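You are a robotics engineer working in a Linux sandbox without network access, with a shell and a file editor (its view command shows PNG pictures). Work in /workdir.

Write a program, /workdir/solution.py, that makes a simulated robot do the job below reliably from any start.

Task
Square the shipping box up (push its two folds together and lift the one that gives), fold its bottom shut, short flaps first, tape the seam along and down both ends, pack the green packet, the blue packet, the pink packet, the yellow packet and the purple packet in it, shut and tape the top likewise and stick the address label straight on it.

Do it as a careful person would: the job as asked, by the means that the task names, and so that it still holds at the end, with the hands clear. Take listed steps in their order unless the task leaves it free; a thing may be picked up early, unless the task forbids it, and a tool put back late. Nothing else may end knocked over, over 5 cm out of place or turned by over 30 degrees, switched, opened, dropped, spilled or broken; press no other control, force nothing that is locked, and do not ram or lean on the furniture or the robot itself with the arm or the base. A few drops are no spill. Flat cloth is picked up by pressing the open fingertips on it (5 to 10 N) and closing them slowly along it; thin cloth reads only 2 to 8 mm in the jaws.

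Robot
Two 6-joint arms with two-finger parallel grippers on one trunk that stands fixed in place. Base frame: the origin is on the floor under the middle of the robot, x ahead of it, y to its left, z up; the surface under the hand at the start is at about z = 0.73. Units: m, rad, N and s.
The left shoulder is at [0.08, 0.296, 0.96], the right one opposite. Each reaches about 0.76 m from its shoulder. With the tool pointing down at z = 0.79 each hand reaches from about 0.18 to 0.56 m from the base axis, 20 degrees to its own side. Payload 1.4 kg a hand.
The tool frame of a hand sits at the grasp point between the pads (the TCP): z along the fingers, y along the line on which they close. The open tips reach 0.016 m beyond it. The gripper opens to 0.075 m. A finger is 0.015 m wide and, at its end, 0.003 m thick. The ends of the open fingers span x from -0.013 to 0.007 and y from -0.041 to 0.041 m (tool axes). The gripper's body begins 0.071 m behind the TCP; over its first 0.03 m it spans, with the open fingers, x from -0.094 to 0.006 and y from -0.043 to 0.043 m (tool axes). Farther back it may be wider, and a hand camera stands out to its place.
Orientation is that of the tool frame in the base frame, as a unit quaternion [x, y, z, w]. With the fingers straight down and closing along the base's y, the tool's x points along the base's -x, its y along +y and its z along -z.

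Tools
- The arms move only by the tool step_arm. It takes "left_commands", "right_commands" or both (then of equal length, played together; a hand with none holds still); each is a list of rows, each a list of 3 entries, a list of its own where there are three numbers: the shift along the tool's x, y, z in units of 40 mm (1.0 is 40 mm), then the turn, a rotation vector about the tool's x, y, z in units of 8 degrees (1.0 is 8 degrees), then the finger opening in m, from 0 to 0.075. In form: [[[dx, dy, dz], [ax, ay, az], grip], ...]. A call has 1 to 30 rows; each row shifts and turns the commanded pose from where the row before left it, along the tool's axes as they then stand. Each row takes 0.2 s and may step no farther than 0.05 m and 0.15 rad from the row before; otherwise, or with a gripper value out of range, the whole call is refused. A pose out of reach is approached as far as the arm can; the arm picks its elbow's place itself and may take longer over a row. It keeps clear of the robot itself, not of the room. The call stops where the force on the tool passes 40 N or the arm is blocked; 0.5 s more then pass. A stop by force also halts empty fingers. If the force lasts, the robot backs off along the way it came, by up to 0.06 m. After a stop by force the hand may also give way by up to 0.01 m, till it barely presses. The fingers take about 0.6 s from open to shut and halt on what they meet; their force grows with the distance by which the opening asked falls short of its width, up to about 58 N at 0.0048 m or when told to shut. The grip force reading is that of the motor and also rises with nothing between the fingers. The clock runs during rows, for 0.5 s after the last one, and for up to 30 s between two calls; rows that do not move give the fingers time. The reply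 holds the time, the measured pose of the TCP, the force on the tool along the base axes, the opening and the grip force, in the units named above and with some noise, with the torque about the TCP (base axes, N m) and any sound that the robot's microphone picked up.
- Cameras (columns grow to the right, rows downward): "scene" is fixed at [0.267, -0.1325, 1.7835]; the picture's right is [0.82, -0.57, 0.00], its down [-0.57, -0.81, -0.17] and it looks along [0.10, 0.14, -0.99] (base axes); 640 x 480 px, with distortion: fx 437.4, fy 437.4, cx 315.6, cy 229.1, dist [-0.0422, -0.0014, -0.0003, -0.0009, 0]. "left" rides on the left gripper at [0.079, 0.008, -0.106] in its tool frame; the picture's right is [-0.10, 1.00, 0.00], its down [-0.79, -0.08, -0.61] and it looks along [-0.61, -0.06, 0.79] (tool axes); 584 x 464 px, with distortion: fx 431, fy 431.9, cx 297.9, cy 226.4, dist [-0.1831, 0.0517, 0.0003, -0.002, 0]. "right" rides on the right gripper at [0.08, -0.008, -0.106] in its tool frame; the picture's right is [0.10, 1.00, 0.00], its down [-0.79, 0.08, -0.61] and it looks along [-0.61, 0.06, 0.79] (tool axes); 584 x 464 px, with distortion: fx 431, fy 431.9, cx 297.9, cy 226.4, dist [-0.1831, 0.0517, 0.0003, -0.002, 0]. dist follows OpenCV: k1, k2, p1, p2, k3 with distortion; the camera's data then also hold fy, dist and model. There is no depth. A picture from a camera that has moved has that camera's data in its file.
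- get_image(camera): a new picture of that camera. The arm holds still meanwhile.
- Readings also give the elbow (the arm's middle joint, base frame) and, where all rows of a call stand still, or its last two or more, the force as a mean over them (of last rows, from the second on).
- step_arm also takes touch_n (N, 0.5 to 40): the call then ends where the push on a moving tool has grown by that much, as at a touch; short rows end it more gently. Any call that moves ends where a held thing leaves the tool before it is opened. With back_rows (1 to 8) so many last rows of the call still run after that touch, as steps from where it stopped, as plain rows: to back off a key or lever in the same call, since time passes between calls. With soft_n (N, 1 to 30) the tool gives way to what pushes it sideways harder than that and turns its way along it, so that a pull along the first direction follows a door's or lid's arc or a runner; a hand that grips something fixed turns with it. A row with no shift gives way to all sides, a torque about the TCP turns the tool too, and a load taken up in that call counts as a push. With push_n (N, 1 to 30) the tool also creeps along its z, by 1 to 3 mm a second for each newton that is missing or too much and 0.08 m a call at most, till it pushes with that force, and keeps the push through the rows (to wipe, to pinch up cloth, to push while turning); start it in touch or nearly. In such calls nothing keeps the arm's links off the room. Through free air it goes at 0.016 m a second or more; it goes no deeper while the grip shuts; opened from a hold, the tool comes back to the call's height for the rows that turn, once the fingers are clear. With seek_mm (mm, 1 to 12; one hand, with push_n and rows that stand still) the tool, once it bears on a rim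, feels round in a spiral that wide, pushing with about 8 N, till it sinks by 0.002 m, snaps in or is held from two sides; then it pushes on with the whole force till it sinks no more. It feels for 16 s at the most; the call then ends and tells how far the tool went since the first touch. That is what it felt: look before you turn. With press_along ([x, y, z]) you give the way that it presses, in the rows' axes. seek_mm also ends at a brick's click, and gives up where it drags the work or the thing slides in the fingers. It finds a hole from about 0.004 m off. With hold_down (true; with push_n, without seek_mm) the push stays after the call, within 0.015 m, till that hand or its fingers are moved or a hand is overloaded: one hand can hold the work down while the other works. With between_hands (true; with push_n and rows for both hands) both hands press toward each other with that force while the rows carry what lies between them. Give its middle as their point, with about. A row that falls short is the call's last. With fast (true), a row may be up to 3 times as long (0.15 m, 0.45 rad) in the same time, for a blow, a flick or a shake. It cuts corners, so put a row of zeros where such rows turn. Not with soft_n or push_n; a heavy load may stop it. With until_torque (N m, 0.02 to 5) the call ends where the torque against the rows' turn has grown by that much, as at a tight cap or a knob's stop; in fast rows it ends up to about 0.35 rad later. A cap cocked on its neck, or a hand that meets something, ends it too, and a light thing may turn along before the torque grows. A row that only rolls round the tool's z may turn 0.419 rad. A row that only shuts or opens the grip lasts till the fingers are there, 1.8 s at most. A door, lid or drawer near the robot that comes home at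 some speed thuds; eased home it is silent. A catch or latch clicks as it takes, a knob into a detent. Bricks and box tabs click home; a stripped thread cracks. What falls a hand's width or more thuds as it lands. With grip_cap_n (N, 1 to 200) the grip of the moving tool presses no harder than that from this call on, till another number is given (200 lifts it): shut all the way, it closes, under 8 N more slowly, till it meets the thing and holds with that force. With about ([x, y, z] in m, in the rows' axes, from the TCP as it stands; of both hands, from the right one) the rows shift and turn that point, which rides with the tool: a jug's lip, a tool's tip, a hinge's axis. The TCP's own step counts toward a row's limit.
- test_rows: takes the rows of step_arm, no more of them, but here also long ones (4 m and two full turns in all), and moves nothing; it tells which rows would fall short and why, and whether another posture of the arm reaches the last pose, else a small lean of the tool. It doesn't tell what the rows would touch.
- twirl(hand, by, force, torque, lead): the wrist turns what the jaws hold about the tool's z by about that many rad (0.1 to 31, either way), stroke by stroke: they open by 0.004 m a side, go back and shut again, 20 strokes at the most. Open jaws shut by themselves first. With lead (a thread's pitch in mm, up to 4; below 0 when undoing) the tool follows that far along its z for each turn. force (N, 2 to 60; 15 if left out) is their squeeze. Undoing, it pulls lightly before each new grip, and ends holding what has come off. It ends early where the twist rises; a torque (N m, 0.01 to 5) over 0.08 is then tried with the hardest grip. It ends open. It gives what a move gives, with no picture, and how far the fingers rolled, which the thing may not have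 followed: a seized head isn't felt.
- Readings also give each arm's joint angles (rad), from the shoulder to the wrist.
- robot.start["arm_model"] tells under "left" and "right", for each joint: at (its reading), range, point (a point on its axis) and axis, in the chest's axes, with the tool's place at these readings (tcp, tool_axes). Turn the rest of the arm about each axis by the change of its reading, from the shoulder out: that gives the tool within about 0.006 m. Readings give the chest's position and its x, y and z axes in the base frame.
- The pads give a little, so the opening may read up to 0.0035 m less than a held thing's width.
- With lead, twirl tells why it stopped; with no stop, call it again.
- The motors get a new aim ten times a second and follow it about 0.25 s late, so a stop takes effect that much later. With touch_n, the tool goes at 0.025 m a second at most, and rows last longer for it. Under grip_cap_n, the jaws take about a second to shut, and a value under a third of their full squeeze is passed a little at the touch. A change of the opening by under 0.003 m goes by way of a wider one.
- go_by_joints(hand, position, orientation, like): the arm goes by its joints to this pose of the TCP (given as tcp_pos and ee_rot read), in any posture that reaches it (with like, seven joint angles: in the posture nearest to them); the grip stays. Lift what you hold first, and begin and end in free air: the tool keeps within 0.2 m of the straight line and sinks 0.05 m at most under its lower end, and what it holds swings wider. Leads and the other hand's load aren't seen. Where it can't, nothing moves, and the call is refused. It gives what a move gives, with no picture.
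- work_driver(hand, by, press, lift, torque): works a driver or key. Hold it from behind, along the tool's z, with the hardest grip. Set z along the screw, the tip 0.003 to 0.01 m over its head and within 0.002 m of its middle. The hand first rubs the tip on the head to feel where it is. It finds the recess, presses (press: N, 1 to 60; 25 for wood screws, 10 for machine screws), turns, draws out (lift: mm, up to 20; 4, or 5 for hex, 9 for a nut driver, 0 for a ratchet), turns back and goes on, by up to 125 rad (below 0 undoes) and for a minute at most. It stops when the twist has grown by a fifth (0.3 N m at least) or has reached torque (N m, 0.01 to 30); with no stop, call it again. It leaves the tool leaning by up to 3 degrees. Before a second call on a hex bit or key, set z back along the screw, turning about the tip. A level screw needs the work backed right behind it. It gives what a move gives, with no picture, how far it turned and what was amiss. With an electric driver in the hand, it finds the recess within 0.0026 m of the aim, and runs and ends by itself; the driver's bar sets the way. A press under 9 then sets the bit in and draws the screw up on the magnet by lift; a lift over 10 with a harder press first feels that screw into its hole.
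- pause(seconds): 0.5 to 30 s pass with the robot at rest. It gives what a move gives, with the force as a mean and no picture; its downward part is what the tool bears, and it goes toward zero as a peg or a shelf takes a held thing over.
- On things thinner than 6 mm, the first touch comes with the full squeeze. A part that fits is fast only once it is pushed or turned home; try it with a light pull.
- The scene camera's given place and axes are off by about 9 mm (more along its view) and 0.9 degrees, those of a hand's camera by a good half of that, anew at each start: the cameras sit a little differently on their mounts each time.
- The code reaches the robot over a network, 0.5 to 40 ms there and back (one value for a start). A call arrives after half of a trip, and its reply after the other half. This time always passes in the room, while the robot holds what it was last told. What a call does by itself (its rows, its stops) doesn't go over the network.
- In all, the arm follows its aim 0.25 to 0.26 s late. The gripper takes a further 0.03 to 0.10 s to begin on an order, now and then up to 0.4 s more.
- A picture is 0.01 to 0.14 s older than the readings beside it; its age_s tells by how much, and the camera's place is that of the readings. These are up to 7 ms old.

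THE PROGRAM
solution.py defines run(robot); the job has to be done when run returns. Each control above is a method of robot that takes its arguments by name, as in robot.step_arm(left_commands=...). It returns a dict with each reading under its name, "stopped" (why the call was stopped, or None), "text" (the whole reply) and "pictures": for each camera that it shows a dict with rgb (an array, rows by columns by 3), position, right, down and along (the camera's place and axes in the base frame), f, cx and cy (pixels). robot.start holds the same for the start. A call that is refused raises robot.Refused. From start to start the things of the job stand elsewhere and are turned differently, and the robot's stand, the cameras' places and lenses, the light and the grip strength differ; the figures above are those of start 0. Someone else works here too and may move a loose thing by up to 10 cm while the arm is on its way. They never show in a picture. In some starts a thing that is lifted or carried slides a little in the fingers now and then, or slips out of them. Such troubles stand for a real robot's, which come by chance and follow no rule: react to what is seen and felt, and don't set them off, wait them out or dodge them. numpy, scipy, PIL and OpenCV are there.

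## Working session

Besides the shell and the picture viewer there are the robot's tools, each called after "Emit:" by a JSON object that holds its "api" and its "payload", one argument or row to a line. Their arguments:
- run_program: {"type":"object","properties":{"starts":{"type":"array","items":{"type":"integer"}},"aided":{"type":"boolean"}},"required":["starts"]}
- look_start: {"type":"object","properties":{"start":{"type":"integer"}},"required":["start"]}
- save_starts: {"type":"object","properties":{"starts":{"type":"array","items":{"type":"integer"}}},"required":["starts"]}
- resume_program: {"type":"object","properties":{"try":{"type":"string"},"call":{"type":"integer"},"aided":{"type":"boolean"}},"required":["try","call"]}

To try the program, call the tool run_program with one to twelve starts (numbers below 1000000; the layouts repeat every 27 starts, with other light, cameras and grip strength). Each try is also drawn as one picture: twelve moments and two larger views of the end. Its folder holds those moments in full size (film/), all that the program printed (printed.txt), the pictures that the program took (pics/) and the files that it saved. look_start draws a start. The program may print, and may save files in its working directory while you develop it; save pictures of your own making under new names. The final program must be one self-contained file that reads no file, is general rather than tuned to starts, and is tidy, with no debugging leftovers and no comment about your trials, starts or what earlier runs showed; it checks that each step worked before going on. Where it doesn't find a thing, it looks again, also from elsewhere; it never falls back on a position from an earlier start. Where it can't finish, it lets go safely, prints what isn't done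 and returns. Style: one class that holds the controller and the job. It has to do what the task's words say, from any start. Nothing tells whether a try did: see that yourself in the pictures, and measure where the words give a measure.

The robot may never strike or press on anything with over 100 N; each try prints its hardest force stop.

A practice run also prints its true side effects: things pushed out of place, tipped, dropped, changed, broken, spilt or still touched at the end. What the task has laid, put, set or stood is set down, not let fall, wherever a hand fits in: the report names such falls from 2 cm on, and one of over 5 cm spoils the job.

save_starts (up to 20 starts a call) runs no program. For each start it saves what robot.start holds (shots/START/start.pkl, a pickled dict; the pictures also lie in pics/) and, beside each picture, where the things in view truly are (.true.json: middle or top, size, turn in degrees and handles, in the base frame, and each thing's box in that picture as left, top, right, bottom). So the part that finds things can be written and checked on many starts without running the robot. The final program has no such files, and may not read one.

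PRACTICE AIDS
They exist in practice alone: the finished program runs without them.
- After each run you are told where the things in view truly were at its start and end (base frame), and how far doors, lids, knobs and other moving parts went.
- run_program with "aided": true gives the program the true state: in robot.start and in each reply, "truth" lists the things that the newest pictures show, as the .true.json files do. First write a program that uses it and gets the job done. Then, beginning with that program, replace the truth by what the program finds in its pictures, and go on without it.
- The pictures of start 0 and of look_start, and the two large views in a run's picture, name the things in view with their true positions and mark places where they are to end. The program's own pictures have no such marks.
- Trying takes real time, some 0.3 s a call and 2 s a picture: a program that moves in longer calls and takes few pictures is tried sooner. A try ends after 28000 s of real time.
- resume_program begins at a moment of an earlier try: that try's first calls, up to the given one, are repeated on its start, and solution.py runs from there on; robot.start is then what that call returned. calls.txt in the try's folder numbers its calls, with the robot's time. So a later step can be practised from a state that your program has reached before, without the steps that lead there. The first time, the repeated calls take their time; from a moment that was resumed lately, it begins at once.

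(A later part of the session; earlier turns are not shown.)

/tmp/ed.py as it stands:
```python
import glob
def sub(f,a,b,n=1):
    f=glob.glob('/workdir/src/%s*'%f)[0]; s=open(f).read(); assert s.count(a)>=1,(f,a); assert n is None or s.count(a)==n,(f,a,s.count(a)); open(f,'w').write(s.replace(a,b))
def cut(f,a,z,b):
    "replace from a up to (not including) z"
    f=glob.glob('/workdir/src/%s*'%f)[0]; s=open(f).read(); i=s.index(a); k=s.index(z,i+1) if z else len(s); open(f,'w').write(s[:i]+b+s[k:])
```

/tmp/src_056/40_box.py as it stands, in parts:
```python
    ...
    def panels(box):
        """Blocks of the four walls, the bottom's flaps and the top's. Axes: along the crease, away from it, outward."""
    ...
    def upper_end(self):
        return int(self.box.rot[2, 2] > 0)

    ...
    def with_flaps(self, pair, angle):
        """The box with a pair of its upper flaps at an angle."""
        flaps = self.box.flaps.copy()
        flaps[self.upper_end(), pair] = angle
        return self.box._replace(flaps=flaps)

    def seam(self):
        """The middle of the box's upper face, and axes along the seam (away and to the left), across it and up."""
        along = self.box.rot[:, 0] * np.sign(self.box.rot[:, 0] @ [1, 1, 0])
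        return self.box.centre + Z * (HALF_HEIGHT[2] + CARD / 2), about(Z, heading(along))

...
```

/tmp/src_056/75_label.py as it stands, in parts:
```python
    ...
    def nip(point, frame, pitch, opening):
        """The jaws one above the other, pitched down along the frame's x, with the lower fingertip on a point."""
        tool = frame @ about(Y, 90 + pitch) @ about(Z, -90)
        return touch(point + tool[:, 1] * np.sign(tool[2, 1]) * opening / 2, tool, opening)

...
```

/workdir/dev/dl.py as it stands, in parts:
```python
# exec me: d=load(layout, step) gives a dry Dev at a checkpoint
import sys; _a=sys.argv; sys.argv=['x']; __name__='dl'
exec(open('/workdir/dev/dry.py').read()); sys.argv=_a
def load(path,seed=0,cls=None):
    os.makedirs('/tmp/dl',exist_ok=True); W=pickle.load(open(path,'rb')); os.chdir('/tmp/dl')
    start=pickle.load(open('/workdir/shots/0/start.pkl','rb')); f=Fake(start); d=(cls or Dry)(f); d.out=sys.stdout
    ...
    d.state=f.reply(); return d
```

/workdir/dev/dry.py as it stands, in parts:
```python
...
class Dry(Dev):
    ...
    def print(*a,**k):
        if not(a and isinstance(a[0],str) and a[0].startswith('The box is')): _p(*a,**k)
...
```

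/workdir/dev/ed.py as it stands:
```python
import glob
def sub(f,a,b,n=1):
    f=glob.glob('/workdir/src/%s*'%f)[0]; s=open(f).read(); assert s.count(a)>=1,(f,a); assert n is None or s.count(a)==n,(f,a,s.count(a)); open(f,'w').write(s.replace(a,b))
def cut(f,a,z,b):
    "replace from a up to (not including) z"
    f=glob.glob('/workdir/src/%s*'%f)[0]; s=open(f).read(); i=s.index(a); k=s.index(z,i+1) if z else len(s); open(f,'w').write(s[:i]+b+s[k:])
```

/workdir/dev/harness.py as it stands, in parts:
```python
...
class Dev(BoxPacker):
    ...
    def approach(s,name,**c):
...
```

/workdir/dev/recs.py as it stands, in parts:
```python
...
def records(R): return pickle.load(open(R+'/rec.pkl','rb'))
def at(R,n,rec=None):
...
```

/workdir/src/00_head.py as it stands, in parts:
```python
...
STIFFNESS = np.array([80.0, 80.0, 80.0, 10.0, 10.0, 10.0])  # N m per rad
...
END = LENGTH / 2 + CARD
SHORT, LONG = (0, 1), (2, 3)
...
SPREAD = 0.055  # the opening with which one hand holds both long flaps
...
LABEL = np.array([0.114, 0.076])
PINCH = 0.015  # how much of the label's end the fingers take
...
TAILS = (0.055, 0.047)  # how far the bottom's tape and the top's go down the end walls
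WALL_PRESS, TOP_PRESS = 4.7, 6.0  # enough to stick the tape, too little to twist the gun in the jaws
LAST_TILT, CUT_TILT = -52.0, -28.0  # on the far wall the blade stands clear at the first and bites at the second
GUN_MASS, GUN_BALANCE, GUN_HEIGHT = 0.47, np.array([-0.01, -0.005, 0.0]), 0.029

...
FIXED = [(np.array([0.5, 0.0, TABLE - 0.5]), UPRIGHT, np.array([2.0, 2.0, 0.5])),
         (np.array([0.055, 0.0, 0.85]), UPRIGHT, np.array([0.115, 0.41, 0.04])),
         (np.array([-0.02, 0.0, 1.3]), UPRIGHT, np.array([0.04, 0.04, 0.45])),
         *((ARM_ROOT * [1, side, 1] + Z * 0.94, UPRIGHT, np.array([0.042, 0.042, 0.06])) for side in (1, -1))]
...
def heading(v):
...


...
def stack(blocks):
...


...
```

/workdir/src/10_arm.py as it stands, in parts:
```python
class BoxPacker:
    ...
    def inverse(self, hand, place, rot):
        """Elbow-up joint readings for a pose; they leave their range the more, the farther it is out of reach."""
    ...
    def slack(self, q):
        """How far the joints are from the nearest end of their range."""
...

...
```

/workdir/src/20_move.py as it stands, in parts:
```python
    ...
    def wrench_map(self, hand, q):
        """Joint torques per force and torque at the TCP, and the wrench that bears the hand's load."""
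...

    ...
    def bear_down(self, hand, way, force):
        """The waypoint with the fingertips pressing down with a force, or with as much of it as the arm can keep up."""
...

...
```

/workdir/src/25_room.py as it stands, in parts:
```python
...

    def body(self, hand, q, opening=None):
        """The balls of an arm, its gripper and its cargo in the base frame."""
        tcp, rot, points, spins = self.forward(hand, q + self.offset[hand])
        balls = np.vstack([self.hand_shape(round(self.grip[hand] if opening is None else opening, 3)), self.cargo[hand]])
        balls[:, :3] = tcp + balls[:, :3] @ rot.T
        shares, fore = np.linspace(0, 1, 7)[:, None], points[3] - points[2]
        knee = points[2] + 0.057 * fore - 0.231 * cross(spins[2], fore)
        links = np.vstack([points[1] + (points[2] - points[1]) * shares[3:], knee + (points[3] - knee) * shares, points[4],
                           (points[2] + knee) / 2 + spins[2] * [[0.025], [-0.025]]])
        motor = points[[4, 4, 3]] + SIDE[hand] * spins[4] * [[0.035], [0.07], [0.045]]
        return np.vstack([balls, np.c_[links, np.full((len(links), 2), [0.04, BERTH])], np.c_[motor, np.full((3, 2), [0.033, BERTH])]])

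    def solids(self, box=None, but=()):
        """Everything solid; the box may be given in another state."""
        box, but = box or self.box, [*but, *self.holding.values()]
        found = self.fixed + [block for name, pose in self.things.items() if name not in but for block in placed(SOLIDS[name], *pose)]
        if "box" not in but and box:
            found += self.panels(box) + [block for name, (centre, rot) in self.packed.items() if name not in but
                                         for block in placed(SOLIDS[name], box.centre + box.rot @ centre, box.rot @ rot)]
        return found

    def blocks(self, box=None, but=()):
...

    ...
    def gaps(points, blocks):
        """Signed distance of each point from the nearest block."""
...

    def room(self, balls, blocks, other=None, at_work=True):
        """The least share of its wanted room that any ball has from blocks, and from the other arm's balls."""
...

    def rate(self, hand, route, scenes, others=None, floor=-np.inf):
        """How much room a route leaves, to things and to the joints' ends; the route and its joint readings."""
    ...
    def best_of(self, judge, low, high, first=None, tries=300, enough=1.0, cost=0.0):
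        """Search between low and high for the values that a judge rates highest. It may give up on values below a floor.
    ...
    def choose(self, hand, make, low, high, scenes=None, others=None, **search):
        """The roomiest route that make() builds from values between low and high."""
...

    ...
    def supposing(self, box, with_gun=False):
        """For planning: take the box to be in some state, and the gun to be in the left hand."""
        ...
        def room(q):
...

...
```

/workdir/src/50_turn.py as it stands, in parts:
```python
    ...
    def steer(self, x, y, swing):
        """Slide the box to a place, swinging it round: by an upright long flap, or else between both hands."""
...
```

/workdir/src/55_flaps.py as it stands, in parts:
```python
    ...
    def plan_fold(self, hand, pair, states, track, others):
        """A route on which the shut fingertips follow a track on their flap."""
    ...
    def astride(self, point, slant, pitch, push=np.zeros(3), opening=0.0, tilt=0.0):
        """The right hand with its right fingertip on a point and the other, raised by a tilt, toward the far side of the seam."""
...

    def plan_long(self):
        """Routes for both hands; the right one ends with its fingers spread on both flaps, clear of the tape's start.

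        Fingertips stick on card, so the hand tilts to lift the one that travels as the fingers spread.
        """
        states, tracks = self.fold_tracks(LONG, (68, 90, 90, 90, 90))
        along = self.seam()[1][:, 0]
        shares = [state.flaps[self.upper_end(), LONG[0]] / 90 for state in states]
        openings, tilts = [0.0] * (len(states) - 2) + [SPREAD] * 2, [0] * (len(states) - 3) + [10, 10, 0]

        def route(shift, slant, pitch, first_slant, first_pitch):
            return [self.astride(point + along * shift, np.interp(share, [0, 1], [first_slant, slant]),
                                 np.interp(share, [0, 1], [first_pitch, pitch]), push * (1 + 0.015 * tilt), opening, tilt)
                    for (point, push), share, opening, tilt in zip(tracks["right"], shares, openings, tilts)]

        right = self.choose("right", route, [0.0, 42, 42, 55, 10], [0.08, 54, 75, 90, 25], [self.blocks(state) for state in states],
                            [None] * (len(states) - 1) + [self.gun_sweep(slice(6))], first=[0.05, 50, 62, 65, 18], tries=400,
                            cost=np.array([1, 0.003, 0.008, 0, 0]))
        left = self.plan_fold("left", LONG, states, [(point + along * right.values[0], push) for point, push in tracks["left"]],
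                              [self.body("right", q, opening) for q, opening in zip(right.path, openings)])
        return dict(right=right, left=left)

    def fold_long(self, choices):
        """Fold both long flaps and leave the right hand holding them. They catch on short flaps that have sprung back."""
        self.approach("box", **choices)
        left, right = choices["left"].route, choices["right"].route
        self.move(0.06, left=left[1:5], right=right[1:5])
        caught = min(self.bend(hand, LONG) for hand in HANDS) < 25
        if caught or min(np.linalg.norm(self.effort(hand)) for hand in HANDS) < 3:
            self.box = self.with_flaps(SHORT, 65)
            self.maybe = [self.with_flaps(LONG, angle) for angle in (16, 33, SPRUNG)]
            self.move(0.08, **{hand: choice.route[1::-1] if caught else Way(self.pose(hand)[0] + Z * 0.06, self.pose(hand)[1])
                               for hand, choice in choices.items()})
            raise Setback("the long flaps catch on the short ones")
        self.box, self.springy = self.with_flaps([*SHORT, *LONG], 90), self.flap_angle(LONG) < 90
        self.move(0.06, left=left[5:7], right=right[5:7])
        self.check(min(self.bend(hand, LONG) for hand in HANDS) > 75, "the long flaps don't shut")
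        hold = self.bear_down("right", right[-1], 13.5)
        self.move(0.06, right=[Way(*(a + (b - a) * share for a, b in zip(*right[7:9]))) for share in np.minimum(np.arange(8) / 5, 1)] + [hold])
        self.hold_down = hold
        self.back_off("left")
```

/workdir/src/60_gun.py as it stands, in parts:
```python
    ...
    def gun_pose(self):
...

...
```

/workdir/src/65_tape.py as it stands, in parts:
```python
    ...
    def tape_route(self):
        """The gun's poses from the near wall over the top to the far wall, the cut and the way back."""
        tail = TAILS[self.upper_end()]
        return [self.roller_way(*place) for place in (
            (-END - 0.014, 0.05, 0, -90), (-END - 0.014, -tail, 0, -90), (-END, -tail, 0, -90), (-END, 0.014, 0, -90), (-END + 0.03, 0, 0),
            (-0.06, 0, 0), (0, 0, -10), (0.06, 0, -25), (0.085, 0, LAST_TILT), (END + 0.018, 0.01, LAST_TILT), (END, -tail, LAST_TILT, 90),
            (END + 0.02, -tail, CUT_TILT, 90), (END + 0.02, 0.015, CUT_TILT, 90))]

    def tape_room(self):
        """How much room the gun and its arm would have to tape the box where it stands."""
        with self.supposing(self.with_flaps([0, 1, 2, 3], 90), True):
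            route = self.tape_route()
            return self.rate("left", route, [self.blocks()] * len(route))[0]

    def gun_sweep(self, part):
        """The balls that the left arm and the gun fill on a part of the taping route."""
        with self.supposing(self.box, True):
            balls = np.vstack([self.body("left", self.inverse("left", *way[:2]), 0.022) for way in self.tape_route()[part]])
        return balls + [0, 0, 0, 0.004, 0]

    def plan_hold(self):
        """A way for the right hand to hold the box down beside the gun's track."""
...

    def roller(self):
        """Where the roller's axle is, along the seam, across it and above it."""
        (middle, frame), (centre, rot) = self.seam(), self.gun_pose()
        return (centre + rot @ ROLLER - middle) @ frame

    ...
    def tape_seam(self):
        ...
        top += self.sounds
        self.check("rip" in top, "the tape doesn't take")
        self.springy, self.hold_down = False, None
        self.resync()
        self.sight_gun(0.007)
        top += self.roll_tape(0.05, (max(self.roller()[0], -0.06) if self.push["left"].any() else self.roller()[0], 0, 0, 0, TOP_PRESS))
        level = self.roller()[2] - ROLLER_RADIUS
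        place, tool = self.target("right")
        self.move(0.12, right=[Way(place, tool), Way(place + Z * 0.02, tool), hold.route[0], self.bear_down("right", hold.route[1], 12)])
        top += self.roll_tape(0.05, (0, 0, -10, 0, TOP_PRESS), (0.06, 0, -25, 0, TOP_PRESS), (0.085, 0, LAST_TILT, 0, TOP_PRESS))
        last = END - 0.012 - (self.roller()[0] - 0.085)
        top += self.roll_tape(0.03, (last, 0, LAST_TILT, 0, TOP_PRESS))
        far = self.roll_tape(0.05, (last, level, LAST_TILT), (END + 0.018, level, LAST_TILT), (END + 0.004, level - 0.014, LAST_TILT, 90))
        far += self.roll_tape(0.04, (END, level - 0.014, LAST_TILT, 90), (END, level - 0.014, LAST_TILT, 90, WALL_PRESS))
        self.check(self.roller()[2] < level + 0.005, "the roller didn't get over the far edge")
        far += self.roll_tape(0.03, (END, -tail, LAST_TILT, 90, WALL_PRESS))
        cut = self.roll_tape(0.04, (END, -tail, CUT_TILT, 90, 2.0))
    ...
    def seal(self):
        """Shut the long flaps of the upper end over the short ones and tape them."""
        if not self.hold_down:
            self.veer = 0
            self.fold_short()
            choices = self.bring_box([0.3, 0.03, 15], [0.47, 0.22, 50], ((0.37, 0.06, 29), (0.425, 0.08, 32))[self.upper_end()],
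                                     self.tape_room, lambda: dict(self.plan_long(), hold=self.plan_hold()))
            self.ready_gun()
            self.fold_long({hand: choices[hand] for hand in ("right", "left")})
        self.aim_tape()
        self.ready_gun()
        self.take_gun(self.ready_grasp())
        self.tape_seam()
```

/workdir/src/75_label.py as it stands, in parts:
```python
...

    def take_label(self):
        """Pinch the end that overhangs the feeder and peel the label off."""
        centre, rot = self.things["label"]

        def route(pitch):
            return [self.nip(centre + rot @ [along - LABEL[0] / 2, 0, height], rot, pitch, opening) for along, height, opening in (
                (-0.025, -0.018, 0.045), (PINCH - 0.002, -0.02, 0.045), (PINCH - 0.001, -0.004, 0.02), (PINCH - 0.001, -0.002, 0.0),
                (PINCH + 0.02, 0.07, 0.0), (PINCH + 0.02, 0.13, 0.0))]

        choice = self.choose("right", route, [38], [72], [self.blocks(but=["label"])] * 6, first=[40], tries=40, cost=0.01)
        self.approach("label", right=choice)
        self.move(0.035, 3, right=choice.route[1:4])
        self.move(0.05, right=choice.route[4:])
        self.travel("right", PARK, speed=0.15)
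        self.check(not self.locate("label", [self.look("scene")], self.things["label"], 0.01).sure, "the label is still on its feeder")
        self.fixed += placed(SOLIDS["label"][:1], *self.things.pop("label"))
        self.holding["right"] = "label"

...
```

```bash
cd /workdir; cat > /tmp/c.py <<'E'
exec(open('/workdir/dev/dl.py').read())
for L in (0,13):
    d=load('/tmp/dry/ck_%d_12.pkl'%L,0); centre,rot=d.things['label']; print(centre,heading(rot[:,0]))
    for pitch in (38,45,55,65):
        w=d.nip(centre+rot@[-0.025-LABEL[0]/2,0,-0.018],rot,pitch,0.045); q=d.inverse('right',*w[:2]); B=d.body('right',q,0.045)
        o=[]
        for k,b in enumerate(FIXED):
            g=d.gaps(B[:,:3],stack([b]))-B[:,3]; i=g.argmin(); o.append('%d: %.0f (%d/%d) %s'%(k,g[i]*1e3,i,len(B),B[i,:3].round(2)))
        print(pitch,'slack %.2f'%d.slack(q),o[1],o[4])
E
python3 /tmp/c.py; grep -h "robot's body" runs/*/log.txt | sed -E 's/ +/ /g' | cut -c1-330 | sort | uniq | head -5
```

```text
[ 0.465 -0.111  0.805] 6.745592452157409
38 slack 0.52 1: 42 (156/174) [ 0.23 -0.09  0.94] 4: 42 (157/174) [ 0.11 -0.25  1.08]
45 slack 0.61 1: 68 (168/174) [ 0.27 -0.09  0.93] 4: 43 (157/174) [ 0.11 -0.25  1.08]
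55 slack 0.76 1: 100 (168/174) [ 0.3  -0.09  0.95] 4: 44 (157/174) [ 0.11 -0.25  1.08]
65 slack 0.93 1: 131 (168/174) [ 0.32 -0.08  0.96] 4: 42 (157/174) [ 0.12 -0.25  1.08]
[ 0.48  -0.1    0.805] 0.0
38 slack 0.71 1: 57 (156/174) [ 0.24 -0.05  0.94] 4: 40 (157/174) [ 0.11 -0.24  1.08]
45 slack 0.79 1: 83 (156/174) [ 0.26 -0.05  0.96] 4: 41 (157/174) [ 0.11 -0.24  1.08]
55 slack 0.93 1: 117 (168/174) [ 0.31 -0.05  0.95] 4: 40 (157/174) [ 0.12 -0.24  1.08]
65 slack 1.09 1: 145 (157/174) [ 0.12 -0.24  1.08] 4: 39 (157/174) [ 0.12 -0.24  1.08]
#158 back_off 381.1 |l [0.187 0.069 1.027] e[ 16. -2. -17.] 0.5d F[-48. 37. 10.] g20.0/0 left hand out of reach, approached as far as the arm can: row 2 (row 2: the arm would meet the robot's body; short by 0.003 m and 0.0 rad)
#171 155.9 |l [0.302 0.224 0.772] e[-1.5 -1.4 3.8] 0.9d F[ 2.6 -2. -4.7] g0.0/40 |r [ 0.417 -0.193 0.779] e[-1.3 10.6 12.1] 3.0d F[ 2.5 0. -5.4] g0.0/40 left hand out of reach, approached as far as the arm can: row 3 (row 3: the arm would meet the robot's body; short by 0.007 m and 0.017 rad)
#171 travel 493.1 |l [0.264 0.325 0.926] e[37. 72. 50.] 22.4d F[ 34. -27. -29.] g0.1/43 left hand out of reach, approached as far as the arm can: row 5 (row 5: the arm would meet the robot's body; short by 0.005 m and 0.017 rad)
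#172 156.7 |l [0.302 0.224 0.772] e[-1.5 -1.4 25.3] 0.9d F[ 12.5 -13.5 -27.1] g0.0/40 |r [ 0.417 -0.193 0.773] e[-2.1 10.9 16.6] 3.2d F[ 3.6 0.5 -6.9] g0.0/40 left hand out of reach, approached as far as the arm can: row 1 (row 1: the arm would meet the robot's body; short by 0.009 m and 0.017 rad)
#173 157.4 |l [0.302 0.224 0.772] e[-3.6 6.3 25.3] 0.9d F[ 18.4 -28.1 -45.3] g0.0/40 |r [ 0.412 -0.193 0.761] e[-3.2 -1.3 5.2] 2.5d F[ 3. 9.3 -11.6] g0.0/40 left hand out of reach, approached as far as the arm can: row 1 (row 1: the arm would meet the robot's body; short by 0.009 m and 0.017 rad)
```

```bash
cd /workdir; cat > /tmp/c.py <<'E'
exec(open('/workdir/dev/dl.py').read())
for L in (0,13):
    d=load('/tmp/dry/ck_%d_12.pkl'%L,0); centre,rot=d.things['label']; print(centre,heading(rot[:,0]),d.box.centre,heading(d.seam()[1][:,0]))
    S=d.solids(but=['label'])
    for pitch in (38,45,55,65,72):
      for along,height,op in ((-0.025,-0.018,0.045),(0.013,-0.02,0.045)):
        w=d.nip(centre+rot@[along-LABEL[0]/2,0,height],rot,pitch,op); q=d.inverse('right',*w[:2]); B=d.body('right',q,op)
        r=[d.room(B,stack([b]))[0] for b in S]; k=int(np.argmin(r)); print(pitch,k,len(d.fixed),'%.2f'%r[k],S[k][0])
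E
python3 /tmp/c.py; grep "APPROACH take_label" runs/056*/log.txt; grep SPOT /tmp/dry/log13.txt | tail -1
```

```text
[ 0.465 -0.111  0.805] 6.745592452157409 [0.423 0.078 0.782] 31.83662649956091
38 10 7 2.08 [0.32  0.014 0.782]
38 21 7 -0.13 [0.446 0.041 0.833]
45 10 7 1.88 [0.32  0.014 0.782]
45 10 7 -0.06 [0.32  0.014 0.782]
55 10 7 1.86 [0.32  0.014 0.782]
55 13 7 -0.03 [0.469 0.004 0.782]
65 13 7 1.57 [0.469 0.004 0.782]
65 13 7 0.32 [0.469 0.004 0.782]
72 21 7 1.41 [0.446 0.041 0.833]
72 13 7 0.68 [0.469 0.004 0.782]
[ 0.48  -0.1    0.805] 0.0 [0.423 0.073 0.782] 30.341565951629835
38 10 7 -0.09 [0.318 0.011 0.782]
38 21 7 -0.10 [0.445 0.035 0.833]
45 13 7 -0.27 [ 0.467 -0.002  0.782]
45 18 7 0.10 [0.355 0.033 0.829]
55 21 7 -0.13 [0.445 0.035 0.833]
55 13 7 -0.10 [ 0.467 -0.002  0.782]
65 21 7 -0.16 [0.445 0.035 0.833]
65 18 7 0.01 [0.355 0.033 0.829]
72 21 7 0.33 [0.445 0.035 0.833]
72 21 7 0.16 [0.445 0.035 0.833]
runs/056_start0/log.txt:#383 APPROACH take_label label right 0.66 [48.25]
runs/056_start3/log.txt:#469 APPROACH take_label label right 0.76 [63.6]
runs/056_start5/log.txt:#444 APPROACH take_label label right 0.97 [42.67]
#170 SPOT bring_box 0.70 [ 0.423  0.073 30.342] room 1.20 {'right': 0.7, 'left': 0.77, 'hold': 0.84} 46.0s
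```

```bash
cd /workdir; cat > /tmp/e4.py <<'E'
exec(open('/workdir/dev/ed.py').read())
cut('75','''    def take_label(''','''        self.approach("label", right=choice)''','''    def peeling(self, pitch):
        """The route on which the right hand pinches the end that overhangs the feeder and peels the label off."""
        centre, rot = self.things["label"]
        return [self.nip(centre + rot @ [along - LABEL[0] / 2, 0, height], rot, pitch, opening) for along, height, opening in (
            (-0.025, -0.018, 0.045), (PINCH - 0.002, -0.02, 0.045), (PINCH - 0.001, -0.004, 0.02), (PINCH - 0.001, -0.002, 0.0),
            (PINCH + 0.02, 0.07, 0.0), (PINCH + 0.02, 0.13, 0.0))]

    def label_room(self):
        """How much room the box, once it is shut, leaves the hand that takes the label."""
        shut = stack(self.panels(self.with_flaps([*SHORT, *LONG], 90)))
        return max(self.room(self.body("right", self.inverse("right", *way[:2]), way.opening), shut)[0]
                   for way in (self.peeling(45)[1], self.peeling(62)[1]))

    def plan_peel(self):
        return self.choose("right", self.peeling, [38], [72], [self.blocks(but=["label"])] * 6, first=[40], tries=40, cost=0.01)

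    def take_label(self):
        """Take the label off its feeder, with the box out of the way."""
        if self.plan_peel().score < 0.15 and self.label_room() < 0.6:
            self.steer(self.box.centre[0], self.box.centre[1] + 0.05, 0)
        choice = self.plan_peel()
''')
sub('65','''                                     self.tape_room, lambda: dict(self.plan_long(), hold=self.plan_hold()))''',
'''                                     lambda: min(self.tape_room(), self.label_room() if self.upper_end() else np.inf),
                                     lambda: dict(self.plan_long(), hold=self.plan_hold()))''')
sub('65','self.with_flaps([0, 1, 2, 3], 90)','self.with_flaps([*SHORT, *LONG], 90)',2)
E
python3 /tmp/e4.py; (timeout 560 python3 dev/dry.py 0 2 4 first=10 > /tmp/d1.txt 2>&1 & timeout 560 python3 dev/dry.py 13 17 22 first=10 > /tmp/d2.txt 2>&1; wait); cat /tmp/d1.txt /tmp/d2.txt; for i in 0 2 4 13 17 22; do grep -E "SPOT|take_label" /tmp/dry/log$i.txt | grep -E "SPOT|APPROACH" | cut -c1-130; done
```

```text
 0 step 15 219s cpu 86 low: 
 2 step 15 224s cpu 59 low: 
 4 step 15 223s cpu 62 low: 
13 step 15 219s cpu 90 low: spot=0.46 fold_long=0.47
17 step 15 218s cpu 76 low: 
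22 step 15 219s cpu 80 low: 
#223 SPOT bring_box 0.64 [ 0.413  0.122 33.472] room 1.02 {'right': 0.64, 'left': 0.79, 'hold': 0.84} 69.5s
#268 APPROACH take_label label right 1.00 [40.]
#247 SPOT bring_box 0.71 [ 0.422  0.097 31.078] room 1.18 {'right': 0.71, 'left': 0.78, 'hold': 0.77} 45.2s
#292 APPROACH take_label label right 0.77 [63.42]
#253 SPOT bring_box 0.74 [ 0.421  0.088 30.198] room 1.15 {'right': 0.74, 'left': 0.77, 'hold': 0.86} 42.7s
#298 APPROACH take_label label right 1.00 [40.]
#170 SPOT bring_box 0.46 [ 0.419  0.14  33.833] room 1.07 {'right': 0.46, 'left': 0.8, 'hold': 0.78} 77.8s
#215 APPROACH take_label label right 0.81 [59.03]
#176 SPOT bring_box 0.67 [ 0.425  0.08  32.   ] room 1.20 {'right': 0.67, 'left': 0.78, 'hold': 0.77} 60.4s
#221 APPROACH take_label label right 1.00 [40.]
#174 SPOT bring_box 0.67 [ 0.425  0.08  32.   ] room 1.20 {'right': 0.67, 'left': 0.78, 'hold': 0.79} 63.3s
#219 APPROACH take_label label right 1.00 [40.]
```

```bash
cd /workdir; cat > /tmp/e5.py <<'E'
exec(open('/workdir/dev/ed.py').read())
sub('25','''    def body(self, hand, q, opening=None):''','''    def body(self, hand, q, opening=None, laden=True):''')
sub('25','''round(self.grip[hand] if opening is None else opening, 3)), self.cargo[hand]])''','''round(self.grip[hand] if opening is None else opening, 3))] + [self.cargo[hand]] * laden)''')
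sub('25','''    def solids(self''','''    def as_aimed(self, hand, way, opening):
        """The balls of an arm at a waypoint as the robot reckons them: by the aims of its motors."""
        q = self.inverse(hand, *way[:2])
        jac, load = self.wrench_map(hand, q)
        return self.body(hand, q + jac @ (way.push + load) / STIFFNESS - self.offset[hand], opening, False)

    def solids(self''')
sub('00','''WALL_PRESS, TOP_PRESS = 4.7, 6.0  # enough to stick the tape, too little to twist the gun in the jaws
''','''WALL_PRESS, TOP_PRESS = 4.7, 6.0  # enough to stick the tape, too little to twist the gun in the jaws
HOLD_PRESS = 13.0  # with which the right hand holds the box meanwhile
''')
cut('65','''            (-END - 0.014, 0.05, 0, -90)''','''    def tape_room''','''            (-END - 0.014, 0.05, 0, -90), (-END - 0.014, -tail, 0, -90), (-END, -tail, 0, -90, WALL_PRESS), (-END, 0.014, 0, -90),
            *((along, 0, tilt, 0, TOP_PRESS) for along, tilt in ((0.03 - END, 0), (-0.06, 0), (0, -10), (0.06, -25), (0.085, LAST_TILT))),
            (END + 0.018, 0.01, LAST_TILT), (END, -tail, LAST_TILT, 90, WALL_PRESS),
            (END + 0.02, -tail, CUT_TILT, 90), (END + 0.02, 0.015, CUT_TILT, 90))]

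''')
cut('65','''    def gun_sweep(''','''    def roller(self''','''    def plan_beside(self, part, make, low, high, scenes, **search):
        """The right hand's best route to a hold beside a part of the gun's track; it has to seem free to the robot as well."""
        with self.supposing(self.box, True):
            track = self.tape_route()[part]
            sweep = np.vstack([self.body("left", self.inverse("left", *way[:2]), 0.022) for way in track])
            aimed = np.vstack([self.as_aimed("left", way, 0.022) for way in track])

        def judge(floor, *values):
            score, route, path = self.rate("right", make(*values), scenes, [None] * (len(scenes) - 1) + [sweep], floor)
            if score > floor:
                holding = self.as_aimed("right", self.bear_down("right", route[-1], HOLD_PRESS), route[-1].opening)
                score = min(score, 1.3 * self.room(holding, scenes[-1], aimed)[1])
            return score, route, path

        return self.best_of(judge, low, high, **search)

    def plan_hold(self):
        """A way for the right hand to hold the box down while the gun passes."""
        middle, frame = self.seam()

        def route(along, *angles):
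            return [self.astride(middle + frame @ [along, -0.062, height], *angles) for height in (0.025, 0.002)]

        return self.plan_beside(slice(5, None), route, [-0.04, 40, 30], [0.03, 110, 70],
                                [self.blocks(self.with_flaps([*SHORT, *LONG], 90))] * 2, first=[-0.03, 85, 35])

''')
sub('65','hold.route[1], 12)','hold.route[1], HOLD_PRESS)')
sub('55','right[-1], 13.5)','right[-1], HOLD_PRESS)')
cut('55','''        right = self.choose("right", route, [0.0, 42''','''        left = self.plan_fold("left", LONG''','''        right = self.plan_beside(slice(6), route, [0.0, 42, 42, 55, 10], [0.08, 54, 75, 90, 25], [self.blocks(state) for state in states],
                                 first=[0.05, 50, 62, 65, 18], tries=400, cost=np.array([1, 0.003, 0.008, 0, 0]))
''')
sub('00','HOLD_PRESS = 13.0','HOLD_PRESS = 13.5')
E
python3 /tmp/e5.py; cat > /tmp/c.py <<'E'
exec(open('/workdir/dev/recs.py').read())
import re
for R in sorted(glob.glob('/workdir/runs/056_start*')):
    rec=records(R); L=[int(re.match(r'#(\d+)',l)[1]) for l in open(R+'/log.txt') if 'GUNPIC travel' in l]
    done=0
    for n in L:
        d=at(R,n,rec)
        if not d.hold_down or d.gun_pose()[1][2,0]>-0.9: continue
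        tr=d.tape_route(); B=d.as_aimed('right',d.hold_down,SPREAD); Bt=d.body('right',d.goal['right'],SPREAD)
        g=[d.room(B,stack(FIXED),d.as_aimed('left',w,0.022))[1]*32 for w in tr[:6]]
        t=[d.room(Bt,stack(FIXED),d.body('left',d.inverse('left',*w[:2]),0.022))[1]*32 for w in tr[:6]]
        h=d.plan_hold()
        print(R[-7:],n,'aimed',np.round(g),'true',np.round(t),'hold %.2f'%h.score); done+=1
        if done==2: break
E
python3 /tmp/c.py
```

```text
_start0 175 aimed [63. 57. 44. 52. 42. 35.] true [46. 62. 57. 49. 36. 28.] hold 1.00
_start0 356 aimed [43. 45. 33. 36. 40. 37.] true [37. 53. 50. 43. 34. 29.] hold 0.98
start10 149 aimed [78. 48. 45. 61. 45. 43.] true [35. 49. 46. 40. 34. 23.] hold 1.00
start13 262 aimed [78. 57. 44. 60. 41. 32.] true [67. 84. 78. 69. 53. 31.] hold 1.00
start17 151 aimed [72. 61. 50. 59. 48. 41.] true [56. 68. 64. 59. 47. 31.] hold 1.00
start20 160 aimed [24. 26. 17. 12. 16. 11.] true [37. 48. 46. 42. 35. 30.] hold 1.00
start20 197 aimed [23. 27. 18. 11. 16. 11.] true [37. 48. 46. 42. 35. 29.] hold 1.00
start22 148 aimed [78. 59. 48. 62. 49. 44.] true [56. 72. 67. 57. 45. 28.] hold 1.00
_start3 205 aimed [80. 72. 59. 68. 59. 49.] true [65. 78. 73. 67. 54. 31.] hold 1.00
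_start3 442 aimed [42. 42. 32. 36. 38. 34.] true [38. 51. 48. 41. 35. 28.] hold 0.97
_start5 150 aimed [71. 51. 45. 56. 47. 42.] true [49. 62. 60. 51. 44. 28.] hold 1.00
_start5 185 aimed [71. 50. 44. 55. 46. 41.] true [48. 62. 59. 50. 43. 27.] hold 1.00
```

```bash
cd /workdir; ls; wc -l src/*; cat dev/mk.py; ls runs | tail -12
```

```text
dev
old
pics
runs
shots
solution.py
src
src_1300
start0
v
   191 src/00_head.py
   115 src/10_arm.py
   150 src/20_move.py
   234 src/25_room.py
   192 src/30_calib.py
   144 src/35_see.py
    61 src/40_box.py
   158 src/42_find.py
   126 src/45_square.py
   136 src/50_turn.py
   115 src/55_flaps.py
   144 src/60_gun.py
   136 src/65_tape.py
   171 src/70_pack.py
    83 src/75_label.py
    61 src/80_job.py
  2217 total
#!/usr/bin/env python3
"""mk.py [exp.py] [runs/X/ck_NN.pkl | runs/X@call] [stop=N] | final"""
import sys,glob,pickle,base64,zlib
src=''.join(open(f).read() for f in sorted(glob.glob('/workdir/src/*.py')))
saved=''; extra=''
for a in sys.argv[1:]:
    if a.endswith('.py'): extra+=open(a).read()
    elif a.startswith('stop='): extra+='\nSTOP=%s\n'%a[5:]
    elif a!='final':
        if '@' in a:
            R,n=a.split('@'); n=int(n); d=pickle.load(open(R+'/ck_end.pkl','rb')); rec=[r for r in pickle.load(open(R+'/rec.pkl','rb')) if r['n']<=n]
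            d.update(rec[-1]['snap']); d['state']=[x for x in rec if 'left_tcp_pos' in x['reply']][-1]['reply']
        else: d=pickle.load(open(a,'rb'))
        saved=base64.b64encode(zlib.compress(pickle.dumps(d))).decode(); print('resume at call',d['calls'])
if 'final' not in sys.argv: src=src.split('\n\ndef run(robot)')[0]+open('/workdir/dev/harness.py').read()+extra+'\nSAVED=%r\n'%saved
compile(src,'s','exec'); open('/workdir/solution.py','w').write(src)
055_start22
055_start5
055_start9
056_start0
056_start10
056_start13
056_start17
056_start20
056_start22
056_start24
056_start3
056_start5
```

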